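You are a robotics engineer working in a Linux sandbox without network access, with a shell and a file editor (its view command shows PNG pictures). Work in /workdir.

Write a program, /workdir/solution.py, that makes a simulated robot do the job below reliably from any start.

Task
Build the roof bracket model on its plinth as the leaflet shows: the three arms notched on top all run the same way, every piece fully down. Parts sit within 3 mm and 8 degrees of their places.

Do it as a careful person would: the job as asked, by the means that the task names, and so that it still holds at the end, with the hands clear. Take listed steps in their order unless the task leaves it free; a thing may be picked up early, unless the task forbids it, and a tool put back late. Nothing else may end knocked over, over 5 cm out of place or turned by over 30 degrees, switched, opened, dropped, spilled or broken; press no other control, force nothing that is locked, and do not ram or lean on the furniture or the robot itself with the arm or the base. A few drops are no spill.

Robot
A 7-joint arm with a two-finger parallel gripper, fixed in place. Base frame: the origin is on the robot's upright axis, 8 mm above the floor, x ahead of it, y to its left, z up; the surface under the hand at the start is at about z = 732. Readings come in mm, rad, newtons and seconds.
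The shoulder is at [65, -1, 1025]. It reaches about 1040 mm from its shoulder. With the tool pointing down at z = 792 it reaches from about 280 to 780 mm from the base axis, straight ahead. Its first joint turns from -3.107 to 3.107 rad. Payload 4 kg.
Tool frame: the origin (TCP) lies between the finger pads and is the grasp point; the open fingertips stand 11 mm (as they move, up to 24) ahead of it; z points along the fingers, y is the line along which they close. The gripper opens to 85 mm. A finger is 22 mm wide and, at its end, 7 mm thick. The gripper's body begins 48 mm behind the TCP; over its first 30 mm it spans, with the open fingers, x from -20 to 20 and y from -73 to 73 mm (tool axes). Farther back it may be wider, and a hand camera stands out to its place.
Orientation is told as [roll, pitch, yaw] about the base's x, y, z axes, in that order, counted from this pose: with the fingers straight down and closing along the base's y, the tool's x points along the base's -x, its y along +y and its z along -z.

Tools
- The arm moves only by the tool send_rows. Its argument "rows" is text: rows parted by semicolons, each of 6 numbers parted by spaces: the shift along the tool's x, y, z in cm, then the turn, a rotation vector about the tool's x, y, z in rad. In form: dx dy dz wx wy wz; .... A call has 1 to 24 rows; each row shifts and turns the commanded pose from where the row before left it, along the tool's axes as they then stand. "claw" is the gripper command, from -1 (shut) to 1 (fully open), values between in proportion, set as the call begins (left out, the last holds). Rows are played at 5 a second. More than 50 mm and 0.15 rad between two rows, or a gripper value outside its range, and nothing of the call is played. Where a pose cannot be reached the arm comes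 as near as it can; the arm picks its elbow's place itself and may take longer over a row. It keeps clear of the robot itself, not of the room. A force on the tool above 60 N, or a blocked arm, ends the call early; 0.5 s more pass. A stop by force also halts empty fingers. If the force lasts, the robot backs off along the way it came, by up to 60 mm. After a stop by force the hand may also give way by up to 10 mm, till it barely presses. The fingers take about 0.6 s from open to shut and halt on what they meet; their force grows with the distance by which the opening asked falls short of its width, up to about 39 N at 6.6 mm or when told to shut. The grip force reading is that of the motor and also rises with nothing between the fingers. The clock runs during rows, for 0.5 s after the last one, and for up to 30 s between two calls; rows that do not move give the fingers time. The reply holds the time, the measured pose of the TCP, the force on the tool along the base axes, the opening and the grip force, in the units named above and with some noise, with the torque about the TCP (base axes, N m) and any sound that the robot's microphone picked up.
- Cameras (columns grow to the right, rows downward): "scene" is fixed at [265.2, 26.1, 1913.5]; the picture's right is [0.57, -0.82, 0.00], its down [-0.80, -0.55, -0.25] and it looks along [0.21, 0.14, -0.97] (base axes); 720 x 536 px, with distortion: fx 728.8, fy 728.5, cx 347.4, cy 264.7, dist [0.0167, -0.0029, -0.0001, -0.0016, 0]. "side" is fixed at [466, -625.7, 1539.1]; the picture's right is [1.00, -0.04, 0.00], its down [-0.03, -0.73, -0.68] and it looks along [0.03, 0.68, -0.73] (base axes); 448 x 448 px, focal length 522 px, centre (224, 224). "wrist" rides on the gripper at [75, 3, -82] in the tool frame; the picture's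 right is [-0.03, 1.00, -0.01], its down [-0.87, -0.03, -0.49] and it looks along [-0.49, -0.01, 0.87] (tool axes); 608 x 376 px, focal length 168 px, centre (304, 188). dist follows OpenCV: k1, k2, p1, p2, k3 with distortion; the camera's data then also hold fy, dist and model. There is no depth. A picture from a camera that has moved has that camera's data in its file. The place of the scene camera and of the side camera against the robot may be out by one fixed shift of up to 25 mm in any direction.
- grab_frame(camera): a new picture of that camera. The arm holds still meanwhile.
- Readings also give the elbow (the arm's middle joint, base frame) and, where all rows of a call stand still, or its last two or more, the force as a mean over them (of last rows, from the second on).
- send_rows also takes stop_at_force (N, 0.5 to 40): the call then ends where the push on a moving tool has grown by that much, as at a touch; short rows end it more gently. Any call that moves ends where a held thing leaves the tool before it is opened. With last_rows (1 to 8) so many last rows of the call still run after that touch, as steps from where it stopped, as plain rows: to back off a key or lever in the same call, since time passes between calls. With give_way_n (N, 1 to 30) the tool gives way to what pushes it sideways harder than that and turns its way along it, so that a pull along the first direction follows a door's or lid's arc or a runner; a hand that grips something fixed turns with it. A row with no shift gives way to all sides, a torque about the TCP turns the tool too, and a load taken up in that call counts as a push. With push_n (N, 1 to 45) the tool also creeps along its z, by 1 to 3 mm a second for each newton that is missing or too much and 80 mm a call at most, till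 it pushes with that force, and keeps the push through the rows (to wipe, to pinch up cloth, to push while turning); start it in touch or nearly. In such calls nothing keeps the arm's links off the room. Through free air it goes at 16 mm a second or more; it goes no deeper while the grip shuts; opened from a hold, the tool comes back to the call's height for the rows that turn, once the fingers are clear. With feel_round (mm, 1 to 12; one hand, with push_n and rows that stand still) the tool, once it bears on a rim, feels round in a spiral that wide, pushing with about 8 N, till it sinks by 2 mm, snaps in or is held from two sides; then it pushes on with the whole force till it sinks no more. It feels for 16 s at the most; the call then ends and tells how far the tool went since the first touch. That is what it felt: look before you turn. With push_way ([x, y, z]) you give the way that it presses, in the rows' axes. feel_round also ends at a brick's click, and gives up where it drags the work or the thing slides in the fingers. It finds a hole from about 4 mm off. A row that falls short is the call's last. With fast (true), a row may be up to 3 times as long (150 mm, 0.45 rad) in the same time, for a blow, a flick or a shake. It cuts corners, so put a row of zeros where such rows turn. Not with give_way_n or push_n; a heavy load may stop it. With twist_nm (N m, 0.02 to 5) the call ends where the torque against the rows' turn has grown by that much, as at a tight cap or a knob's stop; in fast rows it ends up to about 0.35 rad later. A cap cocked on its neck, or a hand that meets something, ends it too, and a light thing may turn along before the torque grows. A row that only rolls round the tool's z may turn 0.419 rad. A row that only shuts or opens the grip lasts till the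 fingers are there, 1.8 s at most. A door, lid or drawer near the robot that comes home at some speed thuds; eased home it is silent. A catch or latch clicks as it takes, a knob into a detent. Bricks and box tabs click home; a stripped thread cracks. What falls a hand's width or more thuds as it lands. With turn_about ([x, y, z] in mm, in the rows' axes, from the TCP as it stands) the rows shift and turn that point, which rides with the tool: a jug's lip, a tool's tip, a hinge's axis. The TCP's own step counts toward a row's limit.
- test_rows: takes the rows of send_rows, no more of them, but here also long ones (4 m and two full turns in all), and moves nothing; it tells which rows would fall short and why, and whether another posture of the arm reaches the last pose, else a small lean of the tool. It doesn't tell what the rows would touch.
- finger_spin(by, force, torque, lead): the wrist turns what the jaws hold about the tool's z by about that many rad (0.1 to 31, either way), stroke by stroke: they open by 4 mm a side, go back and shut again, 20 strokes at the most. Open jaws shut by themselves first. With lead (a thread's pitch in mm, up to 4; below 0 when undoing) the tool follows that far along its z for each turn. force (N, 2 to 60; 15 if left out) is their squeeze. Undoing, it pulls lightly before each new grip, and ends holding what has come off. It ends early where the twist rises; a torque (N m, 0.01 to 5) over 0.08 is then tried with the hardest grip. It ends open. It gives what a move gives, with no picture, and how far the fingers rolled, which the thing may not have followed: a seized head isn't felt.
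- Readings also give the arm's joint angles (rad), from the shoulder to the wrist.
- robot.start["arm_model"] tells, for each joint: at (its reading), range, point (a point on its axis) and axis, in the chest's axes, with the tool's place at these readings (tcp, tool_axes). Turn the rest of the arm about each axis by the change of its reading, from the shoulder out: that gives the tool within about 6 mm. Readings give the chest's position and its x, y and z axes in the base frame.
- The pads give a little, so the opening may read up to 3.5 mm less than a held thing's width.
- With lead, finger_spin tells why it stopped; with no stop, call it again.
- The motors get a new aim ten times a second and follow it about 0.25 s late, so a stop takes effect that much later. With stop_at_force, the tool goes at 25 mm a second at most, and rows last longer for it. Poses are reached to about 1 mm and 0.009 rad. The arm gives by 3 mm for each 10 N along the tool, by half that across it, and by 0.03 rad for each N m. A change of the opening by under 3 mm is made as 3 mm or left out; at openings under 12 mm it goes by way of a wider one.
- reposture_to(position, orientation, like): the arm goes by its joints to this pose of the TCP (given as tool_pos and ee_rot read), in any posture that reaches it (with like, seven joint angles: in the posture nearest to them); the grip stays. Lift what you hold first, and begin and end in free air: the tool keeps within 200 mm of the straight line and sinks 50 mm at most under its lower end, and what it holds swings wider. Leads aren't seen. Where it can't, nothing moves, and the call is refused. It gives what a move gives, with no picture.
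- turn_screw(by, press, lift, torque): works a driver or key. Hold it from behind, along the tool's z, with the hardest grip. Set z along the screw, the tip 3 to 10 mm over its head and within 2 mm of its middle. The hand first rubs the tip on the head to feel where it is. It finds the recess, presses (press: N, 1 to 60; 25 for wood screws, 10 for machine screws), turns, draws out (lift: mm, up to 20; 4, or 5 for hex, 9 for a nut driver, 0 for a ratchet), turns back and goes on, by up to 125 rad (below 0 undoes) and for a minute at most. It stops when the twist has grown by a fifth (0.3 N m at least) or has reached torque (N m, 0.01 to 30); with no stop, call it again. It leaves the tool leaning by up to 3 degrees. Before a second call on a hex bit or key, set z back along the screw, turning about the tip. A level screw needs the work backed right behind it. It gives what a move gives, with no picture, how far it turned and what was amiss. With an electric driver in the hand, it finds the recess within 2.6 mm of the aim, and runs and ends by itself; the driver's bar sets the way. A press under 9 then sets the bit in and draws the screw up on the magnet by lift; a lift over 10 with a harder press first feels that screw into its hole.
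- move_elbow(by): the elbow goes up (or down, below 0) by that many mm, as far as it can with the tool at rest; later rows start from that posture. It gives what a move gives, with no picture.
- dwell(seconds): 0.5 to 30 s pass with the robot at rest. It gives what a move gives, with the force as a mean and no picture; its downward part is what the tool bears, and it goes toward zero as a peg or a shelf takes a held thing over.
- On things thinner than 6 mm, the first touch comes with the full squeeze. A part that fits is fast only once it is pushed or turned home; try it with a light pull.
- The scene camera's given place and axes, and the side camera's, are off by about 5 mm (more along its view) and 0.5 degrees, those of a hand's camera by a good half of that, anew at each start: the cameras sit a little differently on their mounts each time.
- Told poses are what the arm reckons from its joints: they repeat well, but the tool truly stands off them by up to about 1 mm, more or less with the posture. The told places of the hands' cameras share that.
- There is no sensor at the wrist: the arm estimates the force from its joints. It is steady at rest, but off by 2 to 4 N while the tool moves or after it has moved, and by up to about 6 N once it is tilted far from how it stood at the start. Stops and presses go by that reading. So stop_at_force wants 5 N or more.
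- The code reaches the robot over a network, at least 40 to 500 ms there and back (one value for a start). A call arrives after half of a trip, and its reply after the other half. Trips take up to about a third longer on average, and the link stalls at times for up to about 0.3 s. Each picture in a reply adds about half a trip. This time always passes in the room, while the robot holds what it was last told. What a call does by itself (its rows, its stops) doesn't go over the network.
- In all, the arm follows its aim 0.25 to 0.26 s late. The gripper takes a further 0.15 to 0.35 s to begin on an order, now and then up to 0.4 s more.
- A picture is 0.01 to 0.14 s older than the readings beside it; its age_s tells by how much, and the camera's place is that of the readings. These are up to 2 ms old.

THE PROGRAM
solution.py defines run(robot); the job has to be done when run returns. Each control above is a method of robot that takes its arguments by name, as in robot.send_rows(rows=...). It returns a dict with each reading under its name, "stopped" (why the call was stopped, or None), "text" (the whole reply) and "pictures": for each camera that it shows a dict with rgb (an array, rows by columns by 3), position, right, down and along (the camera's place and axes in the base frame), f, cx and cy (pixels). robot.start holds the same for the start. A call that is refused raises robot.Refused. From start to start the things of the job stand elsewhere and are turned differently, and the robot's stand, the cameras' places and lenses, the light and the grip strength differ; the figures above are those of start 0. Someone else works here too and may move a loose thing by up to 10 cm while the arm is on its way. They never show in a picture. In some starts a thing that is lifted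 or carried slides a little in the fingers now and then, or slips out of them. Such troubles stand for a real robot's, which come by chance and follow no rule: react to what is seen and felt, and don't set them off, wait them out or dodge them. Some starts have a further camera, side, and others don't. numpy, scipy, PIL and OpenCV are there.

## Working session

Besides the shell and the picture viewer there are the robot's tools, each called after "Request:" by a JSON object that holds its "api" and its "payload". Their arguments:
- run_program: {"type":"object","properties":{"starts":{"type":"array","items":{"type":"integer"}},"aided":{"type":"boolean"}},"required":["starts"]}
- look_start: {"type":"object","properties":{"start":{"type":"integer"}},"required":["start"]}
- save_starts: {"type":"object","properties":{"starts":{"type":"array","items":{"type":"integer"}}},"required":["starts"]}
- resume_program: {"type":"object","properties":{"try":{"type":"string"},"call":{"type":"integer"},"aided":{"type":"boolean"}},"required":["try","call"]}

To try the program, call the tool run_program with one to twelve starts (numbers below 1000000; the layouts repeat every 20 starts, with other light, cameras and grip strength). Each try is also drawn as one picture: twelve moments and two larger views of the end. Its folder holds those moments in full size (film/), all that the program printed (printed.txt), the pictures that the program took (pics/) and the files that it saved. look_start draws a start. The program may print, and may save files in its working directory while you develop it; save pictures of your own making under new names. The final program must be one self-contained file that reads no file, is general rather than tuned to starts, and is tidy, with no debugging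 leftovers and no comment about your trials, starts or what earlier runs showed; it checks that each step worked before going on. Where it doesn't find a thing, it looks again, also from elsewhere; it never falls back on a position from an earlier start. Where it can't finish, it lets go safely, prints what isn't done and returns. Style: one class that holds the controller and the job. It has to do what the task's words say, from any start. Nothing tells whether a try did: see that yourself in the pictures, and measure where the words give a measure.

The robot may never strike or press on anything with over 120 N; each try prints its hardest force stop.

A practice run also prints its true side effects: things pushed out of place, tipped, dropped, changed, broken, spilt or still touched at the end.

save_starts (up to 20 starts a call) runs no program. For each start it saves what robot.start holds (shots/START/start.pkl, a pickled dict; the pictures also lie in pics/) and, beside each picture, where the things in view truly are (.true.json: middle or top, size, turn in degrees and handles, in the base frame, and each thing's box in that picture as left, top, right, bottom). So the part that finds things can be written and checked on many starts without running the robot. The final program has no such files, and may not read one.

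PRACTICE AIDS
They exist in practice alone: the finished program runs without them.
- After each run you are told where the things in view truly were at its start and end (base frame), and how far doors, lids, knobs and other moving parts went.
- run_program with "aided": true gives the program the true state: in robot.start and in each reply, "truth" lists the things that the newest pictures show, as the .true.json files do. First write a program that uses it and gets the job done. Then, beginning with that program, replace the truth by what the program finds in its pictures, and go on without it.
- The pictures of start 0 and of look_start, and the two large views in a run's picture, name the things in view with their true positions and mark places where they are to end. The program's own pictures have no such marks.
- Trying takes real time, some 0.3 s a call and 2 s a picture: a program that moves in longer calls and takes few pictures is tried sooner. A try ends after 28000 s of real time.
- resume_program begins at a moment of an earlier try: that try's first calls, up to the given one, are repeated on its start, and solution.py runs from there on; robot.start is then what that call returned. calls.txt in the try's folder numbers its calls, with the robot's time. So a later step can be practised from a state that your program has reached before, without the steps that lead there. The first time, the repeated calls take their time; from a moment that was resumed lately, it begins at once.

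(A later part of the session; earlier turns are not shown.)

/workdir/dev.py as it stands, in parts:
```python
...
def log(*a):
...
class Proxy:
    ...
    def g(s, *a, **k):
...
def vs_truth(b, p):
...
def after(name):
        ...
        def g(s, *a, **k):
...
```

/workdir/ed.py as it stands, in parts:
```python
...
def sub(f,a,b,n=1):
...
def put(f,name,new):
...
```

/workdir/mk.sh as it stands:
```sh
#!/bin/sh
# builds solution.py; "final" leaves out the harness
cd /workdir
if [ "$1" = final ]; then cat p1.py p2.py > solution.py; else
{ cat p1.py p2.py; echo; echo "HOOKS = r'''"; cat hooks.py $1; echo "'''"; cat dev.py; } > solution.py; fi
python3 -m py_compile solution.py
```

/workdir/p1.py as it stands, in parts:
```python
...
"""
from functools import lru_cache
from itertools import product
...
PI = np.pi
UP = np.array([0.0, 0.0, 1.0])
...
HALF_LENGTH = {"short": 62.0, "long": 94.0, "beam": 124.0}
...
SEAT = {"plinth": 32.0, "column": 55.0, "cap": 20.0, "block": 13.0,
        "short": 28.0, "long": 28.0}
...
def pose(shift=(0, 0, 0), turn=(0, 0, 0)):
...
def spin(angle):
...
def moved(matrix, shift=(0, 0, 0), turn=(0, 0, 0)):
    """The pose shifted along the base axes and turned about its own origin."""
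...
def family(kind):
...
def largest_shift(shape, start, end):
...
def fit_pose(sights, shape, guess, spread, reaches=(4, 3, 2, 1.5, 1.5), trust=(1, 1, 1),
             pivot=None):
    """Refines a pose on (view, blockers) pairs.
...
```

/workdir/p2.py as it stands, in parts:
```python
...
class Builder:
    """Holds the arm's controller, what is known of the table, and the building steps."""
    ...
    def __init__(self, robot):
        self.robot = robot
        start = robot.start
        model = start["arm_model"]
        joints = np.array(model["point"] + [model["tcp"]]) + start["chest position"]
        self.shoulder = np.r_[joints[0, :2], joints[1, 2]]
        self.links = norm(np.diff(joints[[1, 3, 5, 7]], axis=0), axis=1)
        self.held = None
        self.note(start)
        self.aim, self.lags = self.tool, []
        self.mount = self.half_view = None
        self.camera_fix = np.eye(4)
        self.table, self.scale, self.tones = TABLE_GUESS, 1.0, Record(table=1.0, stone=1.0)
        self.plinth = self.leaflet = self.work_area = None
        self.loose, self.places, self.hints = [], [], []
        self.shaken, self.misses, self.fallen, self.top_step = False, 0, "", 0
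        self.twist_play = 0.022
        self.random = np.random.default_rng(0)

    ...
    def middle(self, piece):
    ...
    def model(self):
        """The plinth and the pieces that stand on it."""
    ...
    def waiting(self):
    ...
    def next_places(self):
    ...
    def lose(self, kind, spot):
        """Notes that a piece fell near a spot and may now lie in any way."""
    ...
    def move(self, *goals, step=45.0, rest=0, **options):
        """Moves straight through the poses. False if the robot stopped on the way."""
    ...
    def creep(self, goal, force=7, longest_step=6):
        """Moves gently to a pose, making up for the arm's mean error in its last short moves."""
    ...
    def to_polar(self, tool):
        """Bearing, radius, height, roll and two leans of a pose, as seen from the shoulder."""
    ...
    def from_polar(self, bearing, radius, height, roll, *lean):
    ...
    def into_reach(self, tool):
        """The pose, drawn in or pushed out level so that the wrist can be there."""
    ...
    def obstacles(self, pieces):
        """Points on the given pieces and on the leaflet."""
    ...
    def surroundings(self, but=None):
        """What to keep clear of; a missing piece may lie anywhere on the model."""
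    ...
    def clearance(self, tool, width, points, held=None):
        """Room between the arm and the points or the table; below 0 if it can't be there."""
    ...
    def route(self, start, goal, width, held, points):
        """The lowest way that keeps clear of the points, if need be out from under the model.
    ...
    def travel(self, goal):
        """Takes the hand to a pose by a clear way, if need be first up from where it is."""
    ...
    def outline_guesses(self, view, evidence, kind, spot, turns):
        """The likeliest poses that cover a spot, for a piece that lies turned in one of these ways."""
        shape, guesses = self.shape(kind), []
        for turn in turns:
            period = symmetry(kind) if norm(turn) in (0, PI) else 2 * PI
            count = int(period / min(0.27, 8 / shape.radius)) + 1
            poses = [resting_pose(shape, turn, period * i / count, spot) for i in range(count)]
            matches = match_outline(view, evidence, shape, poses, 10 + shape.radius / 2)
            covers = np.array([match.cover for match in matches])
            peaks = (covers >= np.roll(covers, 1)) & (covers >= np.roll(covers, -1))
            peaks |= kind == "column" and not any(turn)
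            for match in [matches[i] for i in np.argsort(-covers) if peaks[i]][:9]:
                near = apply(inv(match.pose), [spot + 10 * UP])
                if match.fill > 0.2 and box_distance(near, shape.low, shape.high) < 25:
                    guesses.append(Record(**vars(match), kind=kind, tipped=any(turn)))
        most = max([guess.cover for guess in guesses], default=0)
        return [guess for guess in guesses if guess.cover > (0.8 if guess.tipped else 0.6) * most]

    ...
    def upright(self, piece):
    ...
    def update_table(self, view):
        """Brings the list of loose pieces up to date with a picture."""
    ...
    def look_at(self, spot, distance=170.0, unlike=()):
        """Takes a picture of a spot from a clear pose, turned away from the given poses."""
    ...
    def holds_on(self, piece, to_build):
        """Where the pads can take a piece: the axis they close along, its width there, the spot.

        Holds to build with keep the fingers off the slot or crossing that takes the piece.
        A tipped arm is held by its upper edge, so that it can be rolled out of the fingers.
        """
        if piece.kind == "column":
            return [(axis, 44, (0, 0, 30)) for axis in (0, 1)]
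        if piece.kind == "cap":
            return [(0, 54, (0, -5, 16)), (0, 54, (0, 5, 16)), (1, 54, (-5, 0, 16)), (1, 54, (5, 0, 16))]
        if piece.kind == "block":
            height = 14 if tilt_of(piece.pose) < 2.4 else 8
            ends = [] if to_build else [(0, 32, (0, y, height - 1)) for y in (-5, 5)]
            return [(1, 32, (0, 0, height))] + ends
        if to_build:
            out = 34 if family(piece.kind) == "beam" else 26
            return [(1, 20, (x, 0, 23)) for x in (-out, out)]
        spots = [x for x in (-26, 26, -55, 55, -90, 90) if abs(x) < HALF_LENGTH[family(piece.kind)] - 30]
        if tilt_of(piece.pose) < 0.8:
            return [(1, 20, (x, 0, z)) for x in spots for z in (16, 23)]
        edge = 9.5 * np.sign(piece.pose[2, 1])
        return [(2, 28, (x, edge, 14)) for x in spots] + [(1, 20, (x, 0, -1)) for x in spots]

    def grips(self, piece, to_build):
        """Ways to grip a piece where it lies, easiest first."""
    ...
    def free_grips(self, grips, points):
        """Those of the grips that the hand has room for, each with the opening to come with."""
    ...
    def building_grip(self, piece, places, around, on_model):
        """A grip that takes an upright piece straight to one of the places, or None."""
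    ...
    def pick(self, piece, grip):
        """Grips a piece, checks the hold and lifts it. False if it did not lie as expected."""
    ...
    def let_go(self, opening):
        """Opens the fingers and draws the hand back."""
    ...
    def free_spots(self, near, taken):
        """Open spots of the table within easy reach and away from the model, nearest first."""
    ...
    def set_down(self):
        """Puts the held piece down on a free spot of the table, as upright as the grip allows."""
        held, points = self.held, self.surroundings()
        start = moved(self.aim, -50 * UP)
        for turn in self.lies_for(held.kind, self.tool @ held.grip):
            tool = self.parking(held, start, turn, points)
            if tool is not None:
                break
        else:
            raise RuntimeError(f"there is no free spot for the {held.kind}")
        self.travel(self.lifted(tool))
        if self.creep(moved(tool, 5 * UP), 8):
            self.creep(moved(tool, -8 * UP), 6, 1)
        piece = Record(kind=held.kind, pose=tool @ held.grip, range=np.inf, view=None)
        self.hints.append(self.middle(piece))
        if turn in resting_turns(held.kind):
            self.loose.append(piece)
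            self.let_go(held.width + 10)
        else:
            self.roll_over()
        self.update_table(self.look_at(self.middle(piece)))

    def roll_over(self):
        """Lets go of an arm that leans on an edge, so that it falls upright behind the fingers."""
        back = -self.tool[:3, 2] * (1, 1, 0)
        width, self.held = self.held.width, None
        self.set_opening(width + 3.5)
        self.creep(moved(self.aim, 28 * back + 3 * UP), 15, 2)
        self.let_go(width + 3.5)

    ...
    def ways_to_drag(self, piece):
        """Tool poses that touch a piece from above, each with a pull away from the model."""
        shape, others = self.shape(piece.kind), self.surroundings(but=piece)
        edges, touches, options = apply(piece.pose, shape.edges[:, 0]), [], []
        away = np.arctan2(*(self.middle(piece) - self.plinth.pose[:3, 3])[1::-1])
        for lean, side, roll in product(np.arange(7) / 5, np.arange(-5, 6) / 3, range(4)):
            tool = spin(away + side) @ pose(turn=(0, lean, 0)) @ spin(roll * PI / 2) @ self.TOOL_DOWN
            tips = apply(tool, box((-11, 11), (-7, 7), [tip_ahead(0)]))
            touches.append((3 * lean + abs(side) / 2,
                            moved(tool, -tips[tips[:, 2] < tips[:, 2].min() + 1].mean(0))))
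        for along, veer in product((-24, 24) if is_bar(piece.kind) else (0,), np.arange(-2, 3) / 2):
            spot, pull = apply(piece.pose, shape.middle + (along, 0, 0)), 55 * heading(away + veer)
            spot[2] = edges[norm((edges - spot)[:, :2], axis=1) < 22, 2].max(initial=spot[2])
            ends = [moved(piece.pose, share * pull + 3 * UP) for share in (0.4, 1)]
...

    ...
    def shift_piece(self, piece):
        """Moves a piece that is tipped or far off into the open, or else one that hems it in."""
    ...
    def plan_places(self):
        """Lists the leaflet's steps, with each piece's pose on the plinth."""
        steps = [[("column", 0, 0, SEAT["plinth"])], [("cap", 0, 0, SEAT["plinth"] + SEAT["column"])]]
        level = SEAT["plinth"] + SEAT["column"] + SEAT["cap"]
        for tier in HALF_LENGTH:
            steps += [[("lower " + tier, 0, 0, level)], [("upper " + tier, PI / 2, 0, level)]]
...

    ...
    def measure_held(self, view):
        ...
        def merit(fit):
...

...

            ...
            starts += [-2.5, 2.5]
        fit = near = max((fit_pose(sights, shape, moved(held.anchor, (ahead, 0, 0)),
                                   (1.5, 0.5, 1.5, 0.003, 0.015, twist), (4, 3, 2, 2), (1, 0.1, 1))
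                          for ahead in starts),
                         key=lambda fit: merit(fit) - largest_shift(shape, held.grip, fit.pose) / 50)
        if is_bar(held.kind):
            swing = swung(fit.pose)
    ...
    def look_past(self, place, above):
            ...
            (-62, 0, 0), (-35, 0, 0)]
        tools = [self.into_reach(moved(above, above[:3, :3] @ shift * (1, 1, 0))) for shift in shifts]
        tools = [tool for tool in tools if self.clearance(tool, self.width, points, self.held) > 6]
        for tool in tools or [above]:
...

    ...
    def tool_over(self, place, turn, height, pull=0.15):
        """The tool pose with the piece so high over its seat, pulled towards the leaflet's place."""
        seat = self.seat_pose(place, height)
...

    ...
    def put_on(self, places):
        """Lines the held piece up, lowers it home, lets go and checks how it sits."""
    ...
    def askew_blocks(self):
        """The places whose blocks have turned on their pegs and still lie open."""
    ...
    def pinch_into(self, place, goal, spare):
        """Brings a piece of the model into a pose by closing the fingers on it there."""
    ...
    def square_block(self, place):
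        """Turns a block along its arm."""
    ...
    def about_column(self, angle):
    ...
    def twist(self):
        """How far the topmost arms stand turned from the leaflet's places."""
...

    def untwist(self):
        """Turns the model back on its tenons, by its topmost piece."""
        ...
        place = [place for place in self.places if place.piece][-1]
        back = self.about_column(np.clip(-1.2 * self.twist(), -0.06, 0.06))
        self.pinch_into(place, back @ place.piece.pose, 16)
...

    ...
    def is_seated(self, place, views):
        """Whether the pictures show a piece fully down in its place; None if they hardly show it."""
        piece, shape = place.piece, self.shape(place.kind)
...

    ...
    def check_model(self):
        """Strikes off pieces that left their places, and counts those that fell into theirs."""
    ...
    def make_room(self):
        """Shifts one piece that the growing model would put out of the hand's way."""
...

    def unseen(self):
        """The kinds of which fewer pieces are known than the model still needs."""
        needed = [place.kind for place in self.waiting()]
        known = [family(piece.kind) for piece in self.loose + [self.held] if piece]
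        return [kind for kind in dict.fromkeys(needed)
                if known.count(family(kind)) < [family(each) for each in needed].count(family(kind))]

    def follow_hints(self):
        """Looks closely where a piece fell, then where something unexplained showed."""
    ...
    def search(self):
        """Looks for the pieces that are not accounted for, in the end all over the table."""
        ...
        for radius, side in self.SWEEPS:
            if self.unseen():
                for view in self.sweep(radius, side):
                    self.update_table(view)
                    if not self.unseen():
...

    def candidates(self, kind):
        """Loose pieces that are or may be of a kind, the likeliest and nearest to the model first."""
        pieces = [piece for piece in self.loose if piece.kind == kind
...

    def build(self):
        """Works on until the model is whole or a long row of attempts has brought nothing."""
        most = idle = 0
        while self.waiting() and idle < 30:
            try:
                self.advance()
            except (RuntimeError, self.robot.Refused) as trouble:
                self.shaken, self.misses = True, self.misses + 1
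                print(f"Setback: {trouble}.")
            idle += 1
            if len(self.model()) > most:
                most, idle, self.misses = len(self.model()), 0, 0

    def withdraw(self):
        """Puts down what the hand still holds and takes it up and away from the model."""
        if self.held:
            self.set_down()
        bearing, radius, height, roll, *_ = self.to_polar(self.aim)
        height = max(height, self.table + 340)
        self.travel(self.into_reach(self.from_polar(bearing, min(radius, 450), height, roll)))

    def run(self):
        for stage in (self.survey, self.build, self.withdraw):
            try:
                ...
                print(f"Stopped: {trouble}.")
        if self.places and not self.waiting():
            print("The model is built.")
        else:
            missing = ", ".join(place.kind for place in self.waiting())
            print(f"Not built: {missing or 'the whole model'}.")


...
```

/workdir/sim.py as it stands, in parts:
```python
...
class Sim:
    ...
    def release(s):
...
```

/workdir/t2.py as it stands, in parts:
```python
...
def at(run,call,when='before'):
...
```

```bash
cd /workdir && cat score.py lg.sh batch.sh
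```

```text
# python3 score.py RUNPREFIX : final truth against the places
import sys,glob,re
from replay import *
exec(open('p1.py').read())
NAMES={'model column':'column','large cap block':'cap','small bearing block':'block','lower short arm':'lower short','upper short arm':'upper short','lower long arm':'lower long','upper long arm':'upper long','lower roof beam':'lower beam','upper roof beam':'upper beam'}
for d in sorted(glob.glob(f'runs/{sys.argv[1]}*'),key=lambda d:(d[:8],int(d.split('start')[1]))):
    try:d,rec=load(d)
    except Exception as e:print(d,'no rec',e);continue
    S=rec['looks'][-1]['after'];s=S['scale'];log=open(d+'/log.txt').read()
    R=[r for n,k,r in rec['calls'] if not isinstance(r,str)];T=[r['truth'] for r in R if r.get('truth')]
    out=f"{d[5:]} t{max(r.get('t',0) for r in R):.0f} c{len(R)} n{len(S['model'])-1}"
    if T and S['model']:
        T=T[-1];P=S['model'][0]['pose'].copy();pl=[t for t in T if 'plinth' in t['name']]
        if pl:P[:2,3]=np.clip(P[:2,3],np.array(pl[0]['centre'][:2])-.5,np.array(pl[0]['centre'][:2])+.5)
        places=[('column',0,0,32),('cap',0,0,87)];z=107
        for tier in HALF_LENGTH:
            places+=[('lower '+tier,0,0,z),('upper '+tier,PI/2,0,z)]
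            if tier in PEG_AT:z+=28;places+=[('block',i*PI/2,PEG_AT[tier],z) for i in range(4)];z+=13
        E=[]
        for k,y,o,z in places[:-1]:
            Q=P@spin(y)@pose(s*np.array([o,0,z]));c=apply(Q,shape_of(k,round(s,4)).middle)
            C=[t for t in T if NAMES.get(t['name'])==k]
            if not C:E.append((k,99,99,99,99));continue
            t=min(C,key=lambda t:norm(t['centre']-c));e=t['centre']-c
            E.append((k,norm(e[:2]),e[2],abs(np.degrees(wrap(np.radians(t['yaw'])-yaw_of(Q),symmetry(k)))),t['tilt']))
        w=[max(E,key=lambda e:abs(e[i])) for i in(1,2,3,4)]
        ok=all(np.hypot(e[1],e[2])<3.3 and e[3]<8 and e[4]<4 for e in E) and len(S['model'])==17
        out+=' BAD' if len(S['model'])<17 else f" {'OK ' if ok else 'BAD'} xy {w[0][1]:.1f}({w[0][0]}) z {w[1][2]:.1f} yaw {w[2][3]:.1f}({w[2][0]}) tilt {w[3][4]}"
    if len(S['model'])==17:
        o=offset(S['model'][0]['pose']@spin(PI/2)@pose((0,0,189*s)),S['model'][-1]['pose']);out+=f" top {norm(o[:2]):.1f}/{o[2]:.1f}"
    out+=' |'+''.join(f' {k}{log.count(k)}' for k in('SLID','CATCH','EARS','square_block','not picked','shift_piece ','search','fallen','REFUSED','Traceback') if k in log)
    print(out,f"slips{log.count('left the tool')}"*('left the tool' in log),list(dict.fromkeys(l[9:].strip('.\n').replace('the ','') for l in open(d+'/printed.txt') if l.startswith('S') and 'slipped' not in l))[:7] or '')
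#!/bin/sh
# lg.sh RUN from to : brief log
awk -F'[[ ]' -v a=$2 -v b=$3 '$2>=a && $2<=b' runs/$1/log.txt | grep -v "look_at\|  held \|bearers\|line_up list\|put_on list\|settled\|picked w\|!! put_on\|!! shift_piece the.*slipped" | sed 's/ T\[.*//; s/ [0-9]*s\]/]/' | cut -c1-${4:-110} | uniq -f1 | head -${5:-30}
#!/bin/sh
# batch.sh seed slip layouts...
s=$1;p=$2;shift;shift
echo "$@" | tr ' ' '\n' | xargs -P2 -I{} python3 sim.py {} $s $p 2>&1 | sort -n | cut -c1-250
```

```bash
cd /workdir && cat > _e.py <<'E'
from ed import *
f='p2.py'
sub(f,'''        """The likeliest poses that cover a spot, for a piece that lies turned in one of these ways."""''','''        """The likeliest poses that cover a spot, for a piece that lies in one of these turns."""''')
sub(f,'''            return [(0, 54, (0, -5, 16)), (0, 54, (0, 5, 16)), (1, 54, (-5, 0, 16)), (1, 54, (5, 0, 16))]''',
'''            return ([(0, 54, (0, y, 16)) for y in (-5, 5)]
                    + [(1, 54, (x, 0, 16)) for x in (-5, 5)])''')
sub(f,'''        spots = [x for x in (-26, 26, -55, 55, -90, 90) if abs(x) < HALF_LENGTH[family(piece.kind)] - 30]''',
'''        farthest = HALF_LENGTH[family(piece.kind)] - 30
        spots = [x for x in (-26, 26, -55, 55, -90, 90) if abs(x) < farthest]''')
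sub(f,'''            tool = spin(away + side) @ pose(turn=(0, lean, 0)) @ spin(roll * PI / 2) @ self.TOOL_DOWN''',
'''            tool = (spin(away + side) @ pose(turn=(0, lean, 0)) @ spin(roll * PI / 2)
                    @ self.TOOL_DOWN)''')
sub(f,'''        steps = [[("column", 0, 0, SEAT["plinth"])], [("cap", 0, 0, SEAT["plinth"] + SEAT["column"])]]
        level = SEAT["plinth"] + SEAT["column"] + SEAT["cap"]
''','''        steps, level = [], SEAT["plinth"]
        for kind in ("column", "cap"):
            steps.append([(kind, 0, 0, level)])
            level += SEAT[kind]
''')
sub(f,'''        fit = near = max((fit_pose(sights, shape, moved(held.anchor, (ahead, 0, 0)),
                                   (1.5, 0.5, 1.5, 0.003, 0.015, twist), (4, 3, 2, 2), (1, 0.1, 1))
                          for ahead in starts),
                         key=lambda fit: merit(fit) - largest_shift(shape, held.grip, fit.pose) / 50)
''','''        fits = [fit_pose(sights, shape, moved(held.anchor, (ahead, 0, 0)),
                         (1.5, 0.5, 1.5, 0.003, 0.015, twist), (4, 3, 2, 2), (1, 0.1, 1))
                for ahead in starts]
        fit = near = max(
            fits, key=lambda fit: merit(fit) - largest_shift(shape, held.grip, fit.pose) / 50)
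''')
sub(f,'''        tools = [self.into_reach(moved(above, above[:3, :3] @ shift * (1, 1, 0))) for shift in shifts]''',
'''        tools = [self.into_reach(moved(above, above[:3, :3] @ shift * (1, 1, 0)))
                 for shift in shifts]''')
sub(f,'''"""The tool pose with the piece so high over its seat, pulled towards the leaflet's place."""''','''"""The tool pose with the piece so high over its seat, drawn towards its proper place."""''')
sub(f,'''"""Whether the pictures show a piece fully down in its place; None if they hardly show it."""''','''"""Whether the views show a piece fully down in its place; None if they hardly show it."""''')
sub(f,'''"""Loose pieces that are or may be of a kind, the likeliest and nearest to the model first."""''','''"""Loose pieces that may be of a kind, the likeliest and nearest to the model first."""''')
put(f,'unseen','''
    def unseen(self):
        """The kinds of which fewer pieces are known than the model still needs."""
        needed = [place.kind for place in self.waiting()]
        known = [piece.kind for piece in self.loose + [self.held] if piece]
        lacking = Counter(map(family, needed)) - Counter(map(family, known))
        return [kind for kind in dict.fromkeys(needed) if family(kind) in lacking]
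''')
sub('p1.py','from functools import lru_cache','from collections import Counter\nfrom functools import lru_cache')
sub(f,'''        else:
            raise RuntimeError(f"there is no free spot for the {held.kind}")
''','''        else:
            self.release()
            return
''')
sub(f,'''    def roll_over(self):''','''    def release(self):
        """Lowers what the hand holds until it touches, in the open if it can, and lets go."""
        if not self.held:
            return
        points, attitude = self.surroundings(), self.to_polar(self.aim)[2:]
        for spot in self.free_spots(self.aim[:3, 3], points)[:12]:
            goal = self.from_polar(*self.to_polar(pose(spot) @ self.TOOL_DOWN)[:2], *attitude)
            if way := self.route(self.aim, self.into_reach(goal), self.width, self.held, points):
                self.move(*way, rest=1)
                break
        self.creep(self.into_reach(moved(self.aim, (self.table - self.aim[2, 3]) * UP)), 12)
        self.lose(self.held.kind, self.tool[:3, 3])
        self.let_go(self.held.width + 10)

    def roll_over(self):''')
sub(f,'''        if self.unseen():
            raise RuntimeError(f"a {self.unseen()[0]} can't be found")''','''        if self.unseen():
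            self.vain_effort += 5
            raise RuntimeError(f"the {self.unseen()[0]} can't be found")''')
sub(f,'''        self.shaken, self.misses, self.fallen, self.top_step = False, 0, "", 0
        self.twist_play = 0.022
''','''        self.shaken, self.fallen = False, ""
        self.misses = self.vain_effort = self.top_step = 0
        self.twist_play = 0.022
''')
put(f,'advance','''
    def add_piece(self):
        """Fetches the next piece of the leaflet and puts it on, or first makes that possible."""
        places = self.next_places()
        kind = places[0].kind
        if not self.candidates(kind):
            self.loose = [piece for piece in self.loose if family(piece.kind) != family(kind)]
        elif not self.make_room():
            piece = self.candidates(kind)[0]
            around = self.surroundings(but=piece)
            grip = self.building_grip(piece, places, around, self.obstacles(self.model()))
            if piece.kind != kind or (grip is None and piece.range > self.CLOSE_RANGE):
                self.update_table(self.look_at(self.middle(piece)))
                piece.range = self.CLOSE_RANGE
            elif grip is None:
                self.shift_piece(piece)
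            elif self.pick(piece, grip):
                self.put_on(places)

    def advance(self):
        """Sets right whatever is amiss, or else goes on with the model."""
        self.top_step = max([self.top_step] + [place.step for place in self.next_places()])
        if not self.unseen():
            self.hints = []
        if self.shaken:
            self.shaken = False
            self.check_model()
        elif self.held:
            self.set_down()
        elif self.unseen():
            self.search()
        elif strays := [piece for piece in self.loose if not self.upright(piece)]:
            self.shift_piece(max(strays, key=lambda piece: self.middle(piece)[2]))
        elif self.is_twisted():
            self.untwist()
        elif askew := self.askew_blocks():
            self.square_block(askew[0])
        else:
            self.add_piece()
''')
put(f,'build','''
    def build(self):
        """Works on until the model is whole or a long row of attempts has brought nothing."""
        most = 0
        while (self.waiting() or self.shaken or self.is_twisted()) and self.vain_effort < 36:
            try:
                self.advance()
            except (RuntimeError, self.robot.Refused) as trouble:
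                self.shaken, self.misses = True, self.misses + 1
                print(f"Setback: {trouble}.")
            self.vain_effort += 1
            if len(self.model()) > most:
                most, self.vain_effort, self.misses = len(self.model()), 0, 0
''')
put(f,'withdraw','''
    def withdraw(self):
        """Takes the hand up and away from the model."""
        bearing, radius, height, roll, *_ = self.to_polar(self.aim)
        height = max(height, self.table + 340)
        self.travel(self.into_reach(self.from_polar(bearing, min(radius, 450), height, roll)))
''')
sub(f,'''        for stage in (self.survey, self.build, self.withdraw):''','''        for stage in (self.survey, self.build, self.release, self.withdraw):''')
sub(f,'''        if self.places and not self.waiting():
            print("The model is built.")
        else:
            missing = ", ".join(place.kind for place in self.waiting())
            print(f"Not built: {missing or 'the whole model'}.")
''','''        if self.waiting() or not self.places:
            missing = ", ".join(place.kind for place in self.waiting())
            print(f"Not built: {missing or 'the whole model'}.")
        elif self.is_twisted():
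            print("All pieces are on, but the model stands turned on its plinth.")
        else:
            print("The model is built.")
''')
sub(f,'''    def untwist(self):''','''    def is_twisted(self):
        return abs(self.twist()) > self.twist_play

    def untwist(self):''')
E
python3 _e.py && cat > x3.py <<'E'
RNG = np.random.default_rng(int(time.time() * 1000) % 2 ** 31)
WHEN = {5, 7, 10, 11, 13, 16, 17}
_add = Builder.add_piece
def add_piece(b):
    _add(b)
    n = len(b.model())
    if n in WHEN and not b.held:
        WHEN.discard(n)
        place = [p for p in b.places if p.piece][-1]
        a = RNG.choice([-1, 1]) * RNG.uniform(.04, .07)
        log('TWISTING', n, np.degrees(a))
        b.pinch_into(place, b.about_column(a) @ place.piece.pose, 16)
        b.shaken = True
Builder.add_piece = add_piece
@after('check_model')
def _(b):
    yield
    log('checked', len(b.model()), *[vs_truth(b, p) for p in b.model()[1:4]])
E
./mk.sh && awk 'length>100{print FILENAME": "FNR": "$0}' p1.py p2.py; time ./batch.sh 41 0.15 3 7 && python3 score.py s41
```

```text
3 41 built 16 calls 585 slip block 3.1@183 slip block 0.0@426
7 41 built 16 calls 610 slip block 1.6@178 slip block 0.0@250 slip block 3.1@266
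s41_start3 t826 c585 n16 OK  xy 0.1(column) z -0.1 yaw 1.2(block) tilt 0 top 0.1/0.0 | shift_piece 4 slips2 
s41_start7 t881 c610 n16 OK  xy 0.2(lower beam) z -0.2 yaw 1.0(block) tilt 0 top 0.1/-0.1 | not picked1 shift_piece 4 search1 slips3 
real	1m28.875s
user	2m50.654s
sys	0m0.948s
```

```bash
cd /workdir && ./mk.sh x3.py
```

```text
(no output)
```

Request:
{"api": "run_program", "payload": {"starts": [28,29], "aided": true}}

```text
start 28: the program ran to its end; ended at 1032 s after 743 calls; force stops 0; side effects: none; picture: runs/026_start28/film.png
truly, at the start (base frame, mm): stone plinth middle [382.0, 365.0, 760.0], turned -68.0 degrees; model column middle [315.0, 188.0, 771.0], turned -177.0 degrees; large cap block middle [385.0, 213.0, 756.0], turned 26.0 degrees; lower short arm middle [508.0, 461.0, 757.0], turned -78.0 degrees; upper short arm middle [634.0, 78.0, 757.0], turned 139.0 degrees; small bearing block middle [172.0, 502.0, 751.0], turned 165.0 degrees; small bearing block middle [476.0, 575.0, 751.0], turned 105.0 degrees; small bearing block middle [99.0, 645.0, 751.0], turned 165.0 degrees; small bearing block middle [356.0, 600.0, 751.0], turned 118.0 degrees; lower long arm middle [417.0, 36.0, 757.0], turned -46.0 degrees; upper long arm middle [137.0, 722.0, 757.0], turned -79.0 degrees; small bearing block middle [518.0, -4.0, 751.0], turned -82.0 degrees; small bearing block middle [612.0, 325.0, 751.0], turned -168.0 degrees; small bearing block middle [517.0, 242.0, 751.0], turned -44.0 degrees; small bearing block middle [467.0, 280.0, 751.0], turned -95.0 degrees; lower roof beam middle [800.0, 164.0, 754.0], turned 91.0 degrees
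truly, at the end (base frame, mm): stone plinth middle [382.0, 365.0, 760.0], turned -68.0 degrees; model column middle [382.0, 365.0, 801.0], turned -157.0 degrees; large cap block middle [382.0, 365.0, 837.0], turned 24.0 degrees; lower short arm middle [382.0, 365.0, 858.0], turned -157.0 degrees; upper short arm middle [382.0, 365.0, 858.0], turned -67.0 degrees; small bearing block middle [312.0, 335.0, 916.0], turned 23.0 degrees; small bearing block middle [364.0, 406.0, 878.0], turned 113.0 degrees; small bearing block middle [410.0, 296.0, 916.0], turned 112.0 degrees; small bearing block middle [451.0, 394.0, 916.0], turned 23.0 degrees; lower long arm middle [381.0, 365.0, 896.0], turned 23.0 degrees; upper long arm middle [381.0, 365.0, 896.0], turned -67.0 degrees; small bearing block middle [353.0, 435.0, 916.0], turned 112.0 degrees; small bearing block middle [399.0, 324.0, 878.0], turned -67.0 degrees; small bearing block middle [341.0, 347.0, 878.0], turned 24.0 degrees; small bearing block middle [423.0, 383.0, 878.0], turned 23.0 degrees; lower roof beam middle [382.0, 365.0, 931.0], turned 23.0 degrees
The model is built.

start 29: the program ran to its end; ended at 1126 s after 743 calls; force stops 0; side effects: none; picture: runs/026_start29/film.png
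truly, at the start (base frame, mm): stone plinth middle [429.0, -96.0, 754.0], turned 152.0 degrees; model column middle [568.0, 12.0, 765.0], turned -116.0 degrees; large cap block middle [364.0, -540.0, 749.0], turned 55.0 degrees; lower short arm middle [644.0, -30.0, 750.0], turned 63.0 degrees; upper short arm middle [506.0, 105.0, 750.0], turned 3.0 degrees; small bearing block middle [406.0, 237.0, 744.0], turned 179.0 degrees; small bearing block middle [324.0, 70.0, 744.0], turned -29.0 degrees; small bearing block middle [474.0, 397.0, 744.0], turned 0.0 degrees; small bearing block middle [394.0, 421.0, 744.0], turned 143.0 degrees; lower long arm middle [543.0, 498.0, 750.0], turned -90.0 degrees; upper long arm middle [497.0, -259.0, 750.0], turned -11.0 degrees; small bearing block middle [388.0, -313.0, 744.0], turned -153.0 degrees; small bearing block middle [328.0, -258.0, 744.0], turned 127.0 degrees; small bearing block middle [556.0, -71.0, 744.0], turned 5.0 degrees; small bearing block middle [580.0, -155.0, 744.0], turned 21.0 degrees; lower roof beam middle [677.0, 438.0, 747.0], turned -44.0 degrees
truly, at the end (base frame, mm): stone plinth middle [429.0, -96.0, 754.0], turned 152.0 degrees; model column middle [430.0, -95.0, 796.0], turned -118.0 degrees; large cap block middle [429.0, -95.0, 834.0], turned 60.0 degrees; lower short arm middle [429.0, -95.0, 855.0], turned 60.0 degrees; upper short arm middle [429.0, -95.0, 855.0], turned -29.0 degrees; small bearing block middle [360.0, -58.0, 917.0], turned 152.0 degrees; small bearing block middle [406.0, -135.0, 877.0], turned 60.0 degrees; small bearing block middle [467.0, -27.0, 917.0], turned 61.0 degrees; small bearing block middle [390.0, -163.0, 917.0], turned -120.0 degrees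; lower long arm middle [429.0, -95.0, 896.0], turned -120.0 degrees; upper long arm middle [429.0, -95.0, 896.0], turned -29.0 degrees; small bearing block middle [498.0, -132.0, 917.0], turned 152.0 degrees; small bearing block middle [453.0, -54.0, 877.0], turned -120.0 degrees; small bearing block middle [471.0, -118.0, 877.0], turned -29.0 degrees; small bearing block middle [388.0, -72.0, 877.0], turned -29.0 degrees; lower roof beam middle [429.0, -95.0, 932.0], turned 60.0 degrees
The model is built.
```

```bash
cd /workdir && python3 score.py 026; for s in 28 29; do grep -h "TWISTING\|twist\|checked\|square_block\|STOP" runs/026_start$s/log.txt | sed 's/\[[-0-9., ]*\] y/y/g; s/ t0\]/]/g' | cut -c1-120; done
```

```text
026_start28 t1032 c743 n16 OK  xy 1.4(block) z -0.7 yaw 1.7(block) tilt 0 top 0.6/1.3 | square_block3 shift_piece 1  
026_start29 t1126 c743 n16 OK  xy 2.9(block) z 1.0 yaw 1.7(block) tilt 0 top 0.3/1.0 | square_block1 shift_piece 1  
[60 93s]  STOP stopped in row 9: the force on the tool changed by as much as was aske [381.8, 365.0, 814.2] [0.5, 0.6, -
[87 124s]  STOP stopped in row 9: the force on the tool changed by as much as was aske [385.6, 366.5, 851.8] [1.1, 0.7, 
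[146 201s] TWISTING 5 3.57
[164 224s]  twist 0.16 3.26
[164 224s] checked 5 T[model colum y-0.9] T[large cap b y0.4] T[lower short y0.5]
[164 224s] untwist
[178 245s]  twist 3.26 0.51
[178 245s] checked 5 T[model colum y-0.9] T[large cap b y0.3] T[lower short y0.1]
[231 314s] TWISTING 7 -3.0
[247 335s]  twist 0.54 -1.27
[247 335s] checked 7 T[model colum y-0.9] T[large cap b y-0.6] T[lower short y-0.1]
[303 408s] square_block block(-44.9,0.0,126.4 y180.0 t0.0)
[347 466s] TWISTING 10 -2.73
[365 490s]  twist -0.6 -2.93
[365 490s] checked 10 T[model colum y-0.9] T[large cap b y-0.9] T[lower short y0.7]
[365 490s] untwist
[383 519s]  twist -2.93 -0.02
[383 519s] checked 10 T[model colum y-0.9] T[large cap b y0.5] T[lower short y1.1]
[413 562s] TWISTING 11 -2.43
[435 592s]  twist 0.18 -2.12
[435 592s] checked 11 T[model colum y-0.9] T[large cap b y0.3] T[lower short y0.8]
[435 592s] untwist
[453 621s]  twist -2.13 -0.43
[453 621s] checked 11 T[model colum y-0.9] T[large cap b y0.4] T[lower short y1.0]
[507 695s] TWISTING 13 3.39
[513 703s]  twist -0.32 -0.43
[513 703s] checked 13 T[model colum y-0.9] T[large cap b y-0.6] T[lower short y1.0]
[578 796s] square_block block(0.0,74.9,164.7 y90.0 t0.0)
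[612 849s]   STOP stopped in row 11: the force on the tool changed by as much as was ask [692.0, 98.2, 779.1] [0.8, 1.1,
[644 889s] TWISTING 16 3.7
[664 916s]  twist -0.09 3.14
[664 916s] checked 16 T[model colum y-0.9] T[large cap b y0.8] T[lower short y0.4]
[664 916s] untwist
[686 952s]  twist 3.14 1.13
[686 952s] checked 16 T[model colum y-0.9] T[large cap b y-2.6] T[lower short y-1.0]
[686 952s] square_block block(-0.0,-74.9,164.7 y-90.0 t0.0)
[724 1005s] TWISTING 17 -2.49
[742 1029s]  twist 1.03 0.17
[742 1029s] checked 17 T[model colum y-0.9] T[large cap b y-3.7] T[lower short y-2.2]
[62 100s]  STOP stopped in row 10: the force on the tool changed by as much as was ask [429.7, -95.9, 809.0] [0.2, -0.2,
[89 139s]  STOP stopped in row 10: the force on the tool changed by as much as was ask [434.1, -97.7, 847.5] [1.0, -3.6,
[147 216s] TWISTING 5 -2.55
[161 236s]  twist 0.02 -3.3
[161 236s] checked 5 T[model colum y0.0] T[large cap b y-0.1] T[lower short y0.1]
[161 236s] untwist
[177 263s]  twist -3.29 0.86
[177 263s] checked 5 T[model colum y0.0] T[large cap b y0.5] T[lower short y0.0]
[233 337s] TWISTING 7 3.71
[253 368s]  twist 0.6 2.88
[253 368s] checked 7 T[model colum y-1.0] T[large cap b y0.5] T[lower short y0.1]
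[253 368s] untwist
[273 402s]  twist 2.88 1.59
[273 402s] checked 7 T[model colum y-1.0] T[large cap b y0.4] T[lower short y0.1]
[273 402s] untwist
[287 427s]  twist 1.59 0.49
[287 427s] checked 7 T[model colum y-1.0] T[large cap b y0.1] T[lower short y-0.0]
[287 427s] square_block block(-0.0,-46.8,131.6 y-90.0 t0.0)
[385 573s] TWISTING 10 -3.91
[401 595s]  twist 0.09 -4.62
[401 595s] checked 10 T[model colum y-1.0] T[large cap b y-0.4] T[lower short y0.5]
[401 595s] untwist
[421 630s]  twist -4.62 -2.06
[421 630s] checked 10 T[model colum y-1.0] T[large cap b y2.0] T[lower short y0.9]
[421 630s] untwist
[435 655s]  twist -2.06 1.27
[435 655s] checked 10 T[model colum y-1.0] T[large cap b y2.4] T[lower short y1.3]
[464 697s] TWISTING 11 -2.66
[478 717s]  twist 1.17 -1.44
[478 717s] checked 11 T[model colum y-1.0] T[large cap b y1.1] T[lower short y1.0]
[532 793s] TWISTING 13 -3.99
[538 803s]  twist -1.58 -1.59
[538 803s] checked 13 T[model colum y-1.0] T[large cap b y1.1] T[lower short y1.0]
[619 936s]   STOP stopped in row 10: the force on the tool changed by as much as was ask [567.8, 401.4, 772.5] [-1.3, -0
[652 980s] TWISTING 16 3.11
[674 1012s]  twist -1.44 1.62
[674 1012s] checked 16 T[model colum y-1.0] T[large cap b y2.6] T[lower short y2.5]
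[704 1060s] TWISTING 17 -3.78
[722 1087s]  twist 1.56 -2.92
[722 1087s] checked 17 T[model colum y-1.0] T[large cap b y2.0] T[lower short y1.9]
[722 1087s] untwist
[742 1122s]  twist -2.92 -0.9
[742 1122s] checked 17 T[model colum y-1.0] T[large cap b y4.4] T[lower short y4.3]
```

```bash
cd /workdir && cat > _e.py <<'E'
from ed import *
sub('p2.py','np.clip(-1.2 * self.twist(), -0.06, 0.06)','np.clip(-1.2 * self.twist(), -0.044, 0.044)')
E
python3 _e.py && ./mk.sh && cat t2.py | head -30 && cat > t23.py <<'E'
from t2 import *
for run,call in (('026_start28',509),('026_start29',534)):
    b,view=at(run,call,'before')[:2]
    place=[p for p in b.places if p.piece][-1]
    for a in (.03,.044,-.044,.06):
        wanted=Record(kind=place.kind,pose=moved(b.about_column(a)@place.piece.pose,2*UP));pts=b.surroundings(but=place.piece)
        print(run,place.kind,a,len([g for g in b.free_grips(b.grips(wanted,True),pts) if b.clearance(g.tool,g.width+16,pts)>.5]))
E
python3 t23.py
```

```text
# offline: state before a look -> Builder
from ov import *
exec(open('p2.py').read())
def at(run,call,when='before'):
    d,rec=load(run);L=min(rec['looks'],key=lambda L:abs(L['call']-call));S=L[when]
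    if S['leaflet'] is None or L['who'][0]=='survey' or L['who'][1]=='survey':S=dict(next(x for x in rec['looks'] if x['before']['loose'])['before'],loose=[])
    b=Builder(Fake(d,rec));b.scale,b.table,b.camera_fix,b.tones,b.leaflet=S['scale'],S['table'],S['fix'],S['colour'],S['leaflet']
    if isinstance(b.tones,np.ndarray):b.tones=Record(table=b.tones,stone=np.float32([.9,1,1.1]))
    b.plinth=Record(**S['model'][0]);b.plan_places()
    for p in S['model'][1:]:
        min((q for q in b.places if q.kind==p['kind']),key=lambda q:norm((b.plinth.pose@q.pose-p['pose'])[:3,3])).piece=Record(**p)
    b.loose=[Record(**p,range=400,view=None,support=0) for p in S['loose']]
    b.held=S['held'] and Record(**S['held'],width=L['width']);b.tool=b.aim=L['tool'];b.width=L['width'];b.mount=inv(L['tool'])@L['told']
    b.half_view=L['centre'][1]/L['focal'];X=b.obstacles(b.model()+b.loose);b.work_area=ConvexHull(X[X[:,2]<b.table+10,:2]).equations
    return b,mkview(d,L,S['fix']),L
026_start28 block 0.03 11
026_start28 block 0.044 10
026_start28 block -0.044 13
026_start28 block 0.06 0
026_start29 block 0.03 8
026_start29 block 0.044 1
026_start29 block -0.044 8
026_start29 block 0.06 0
```

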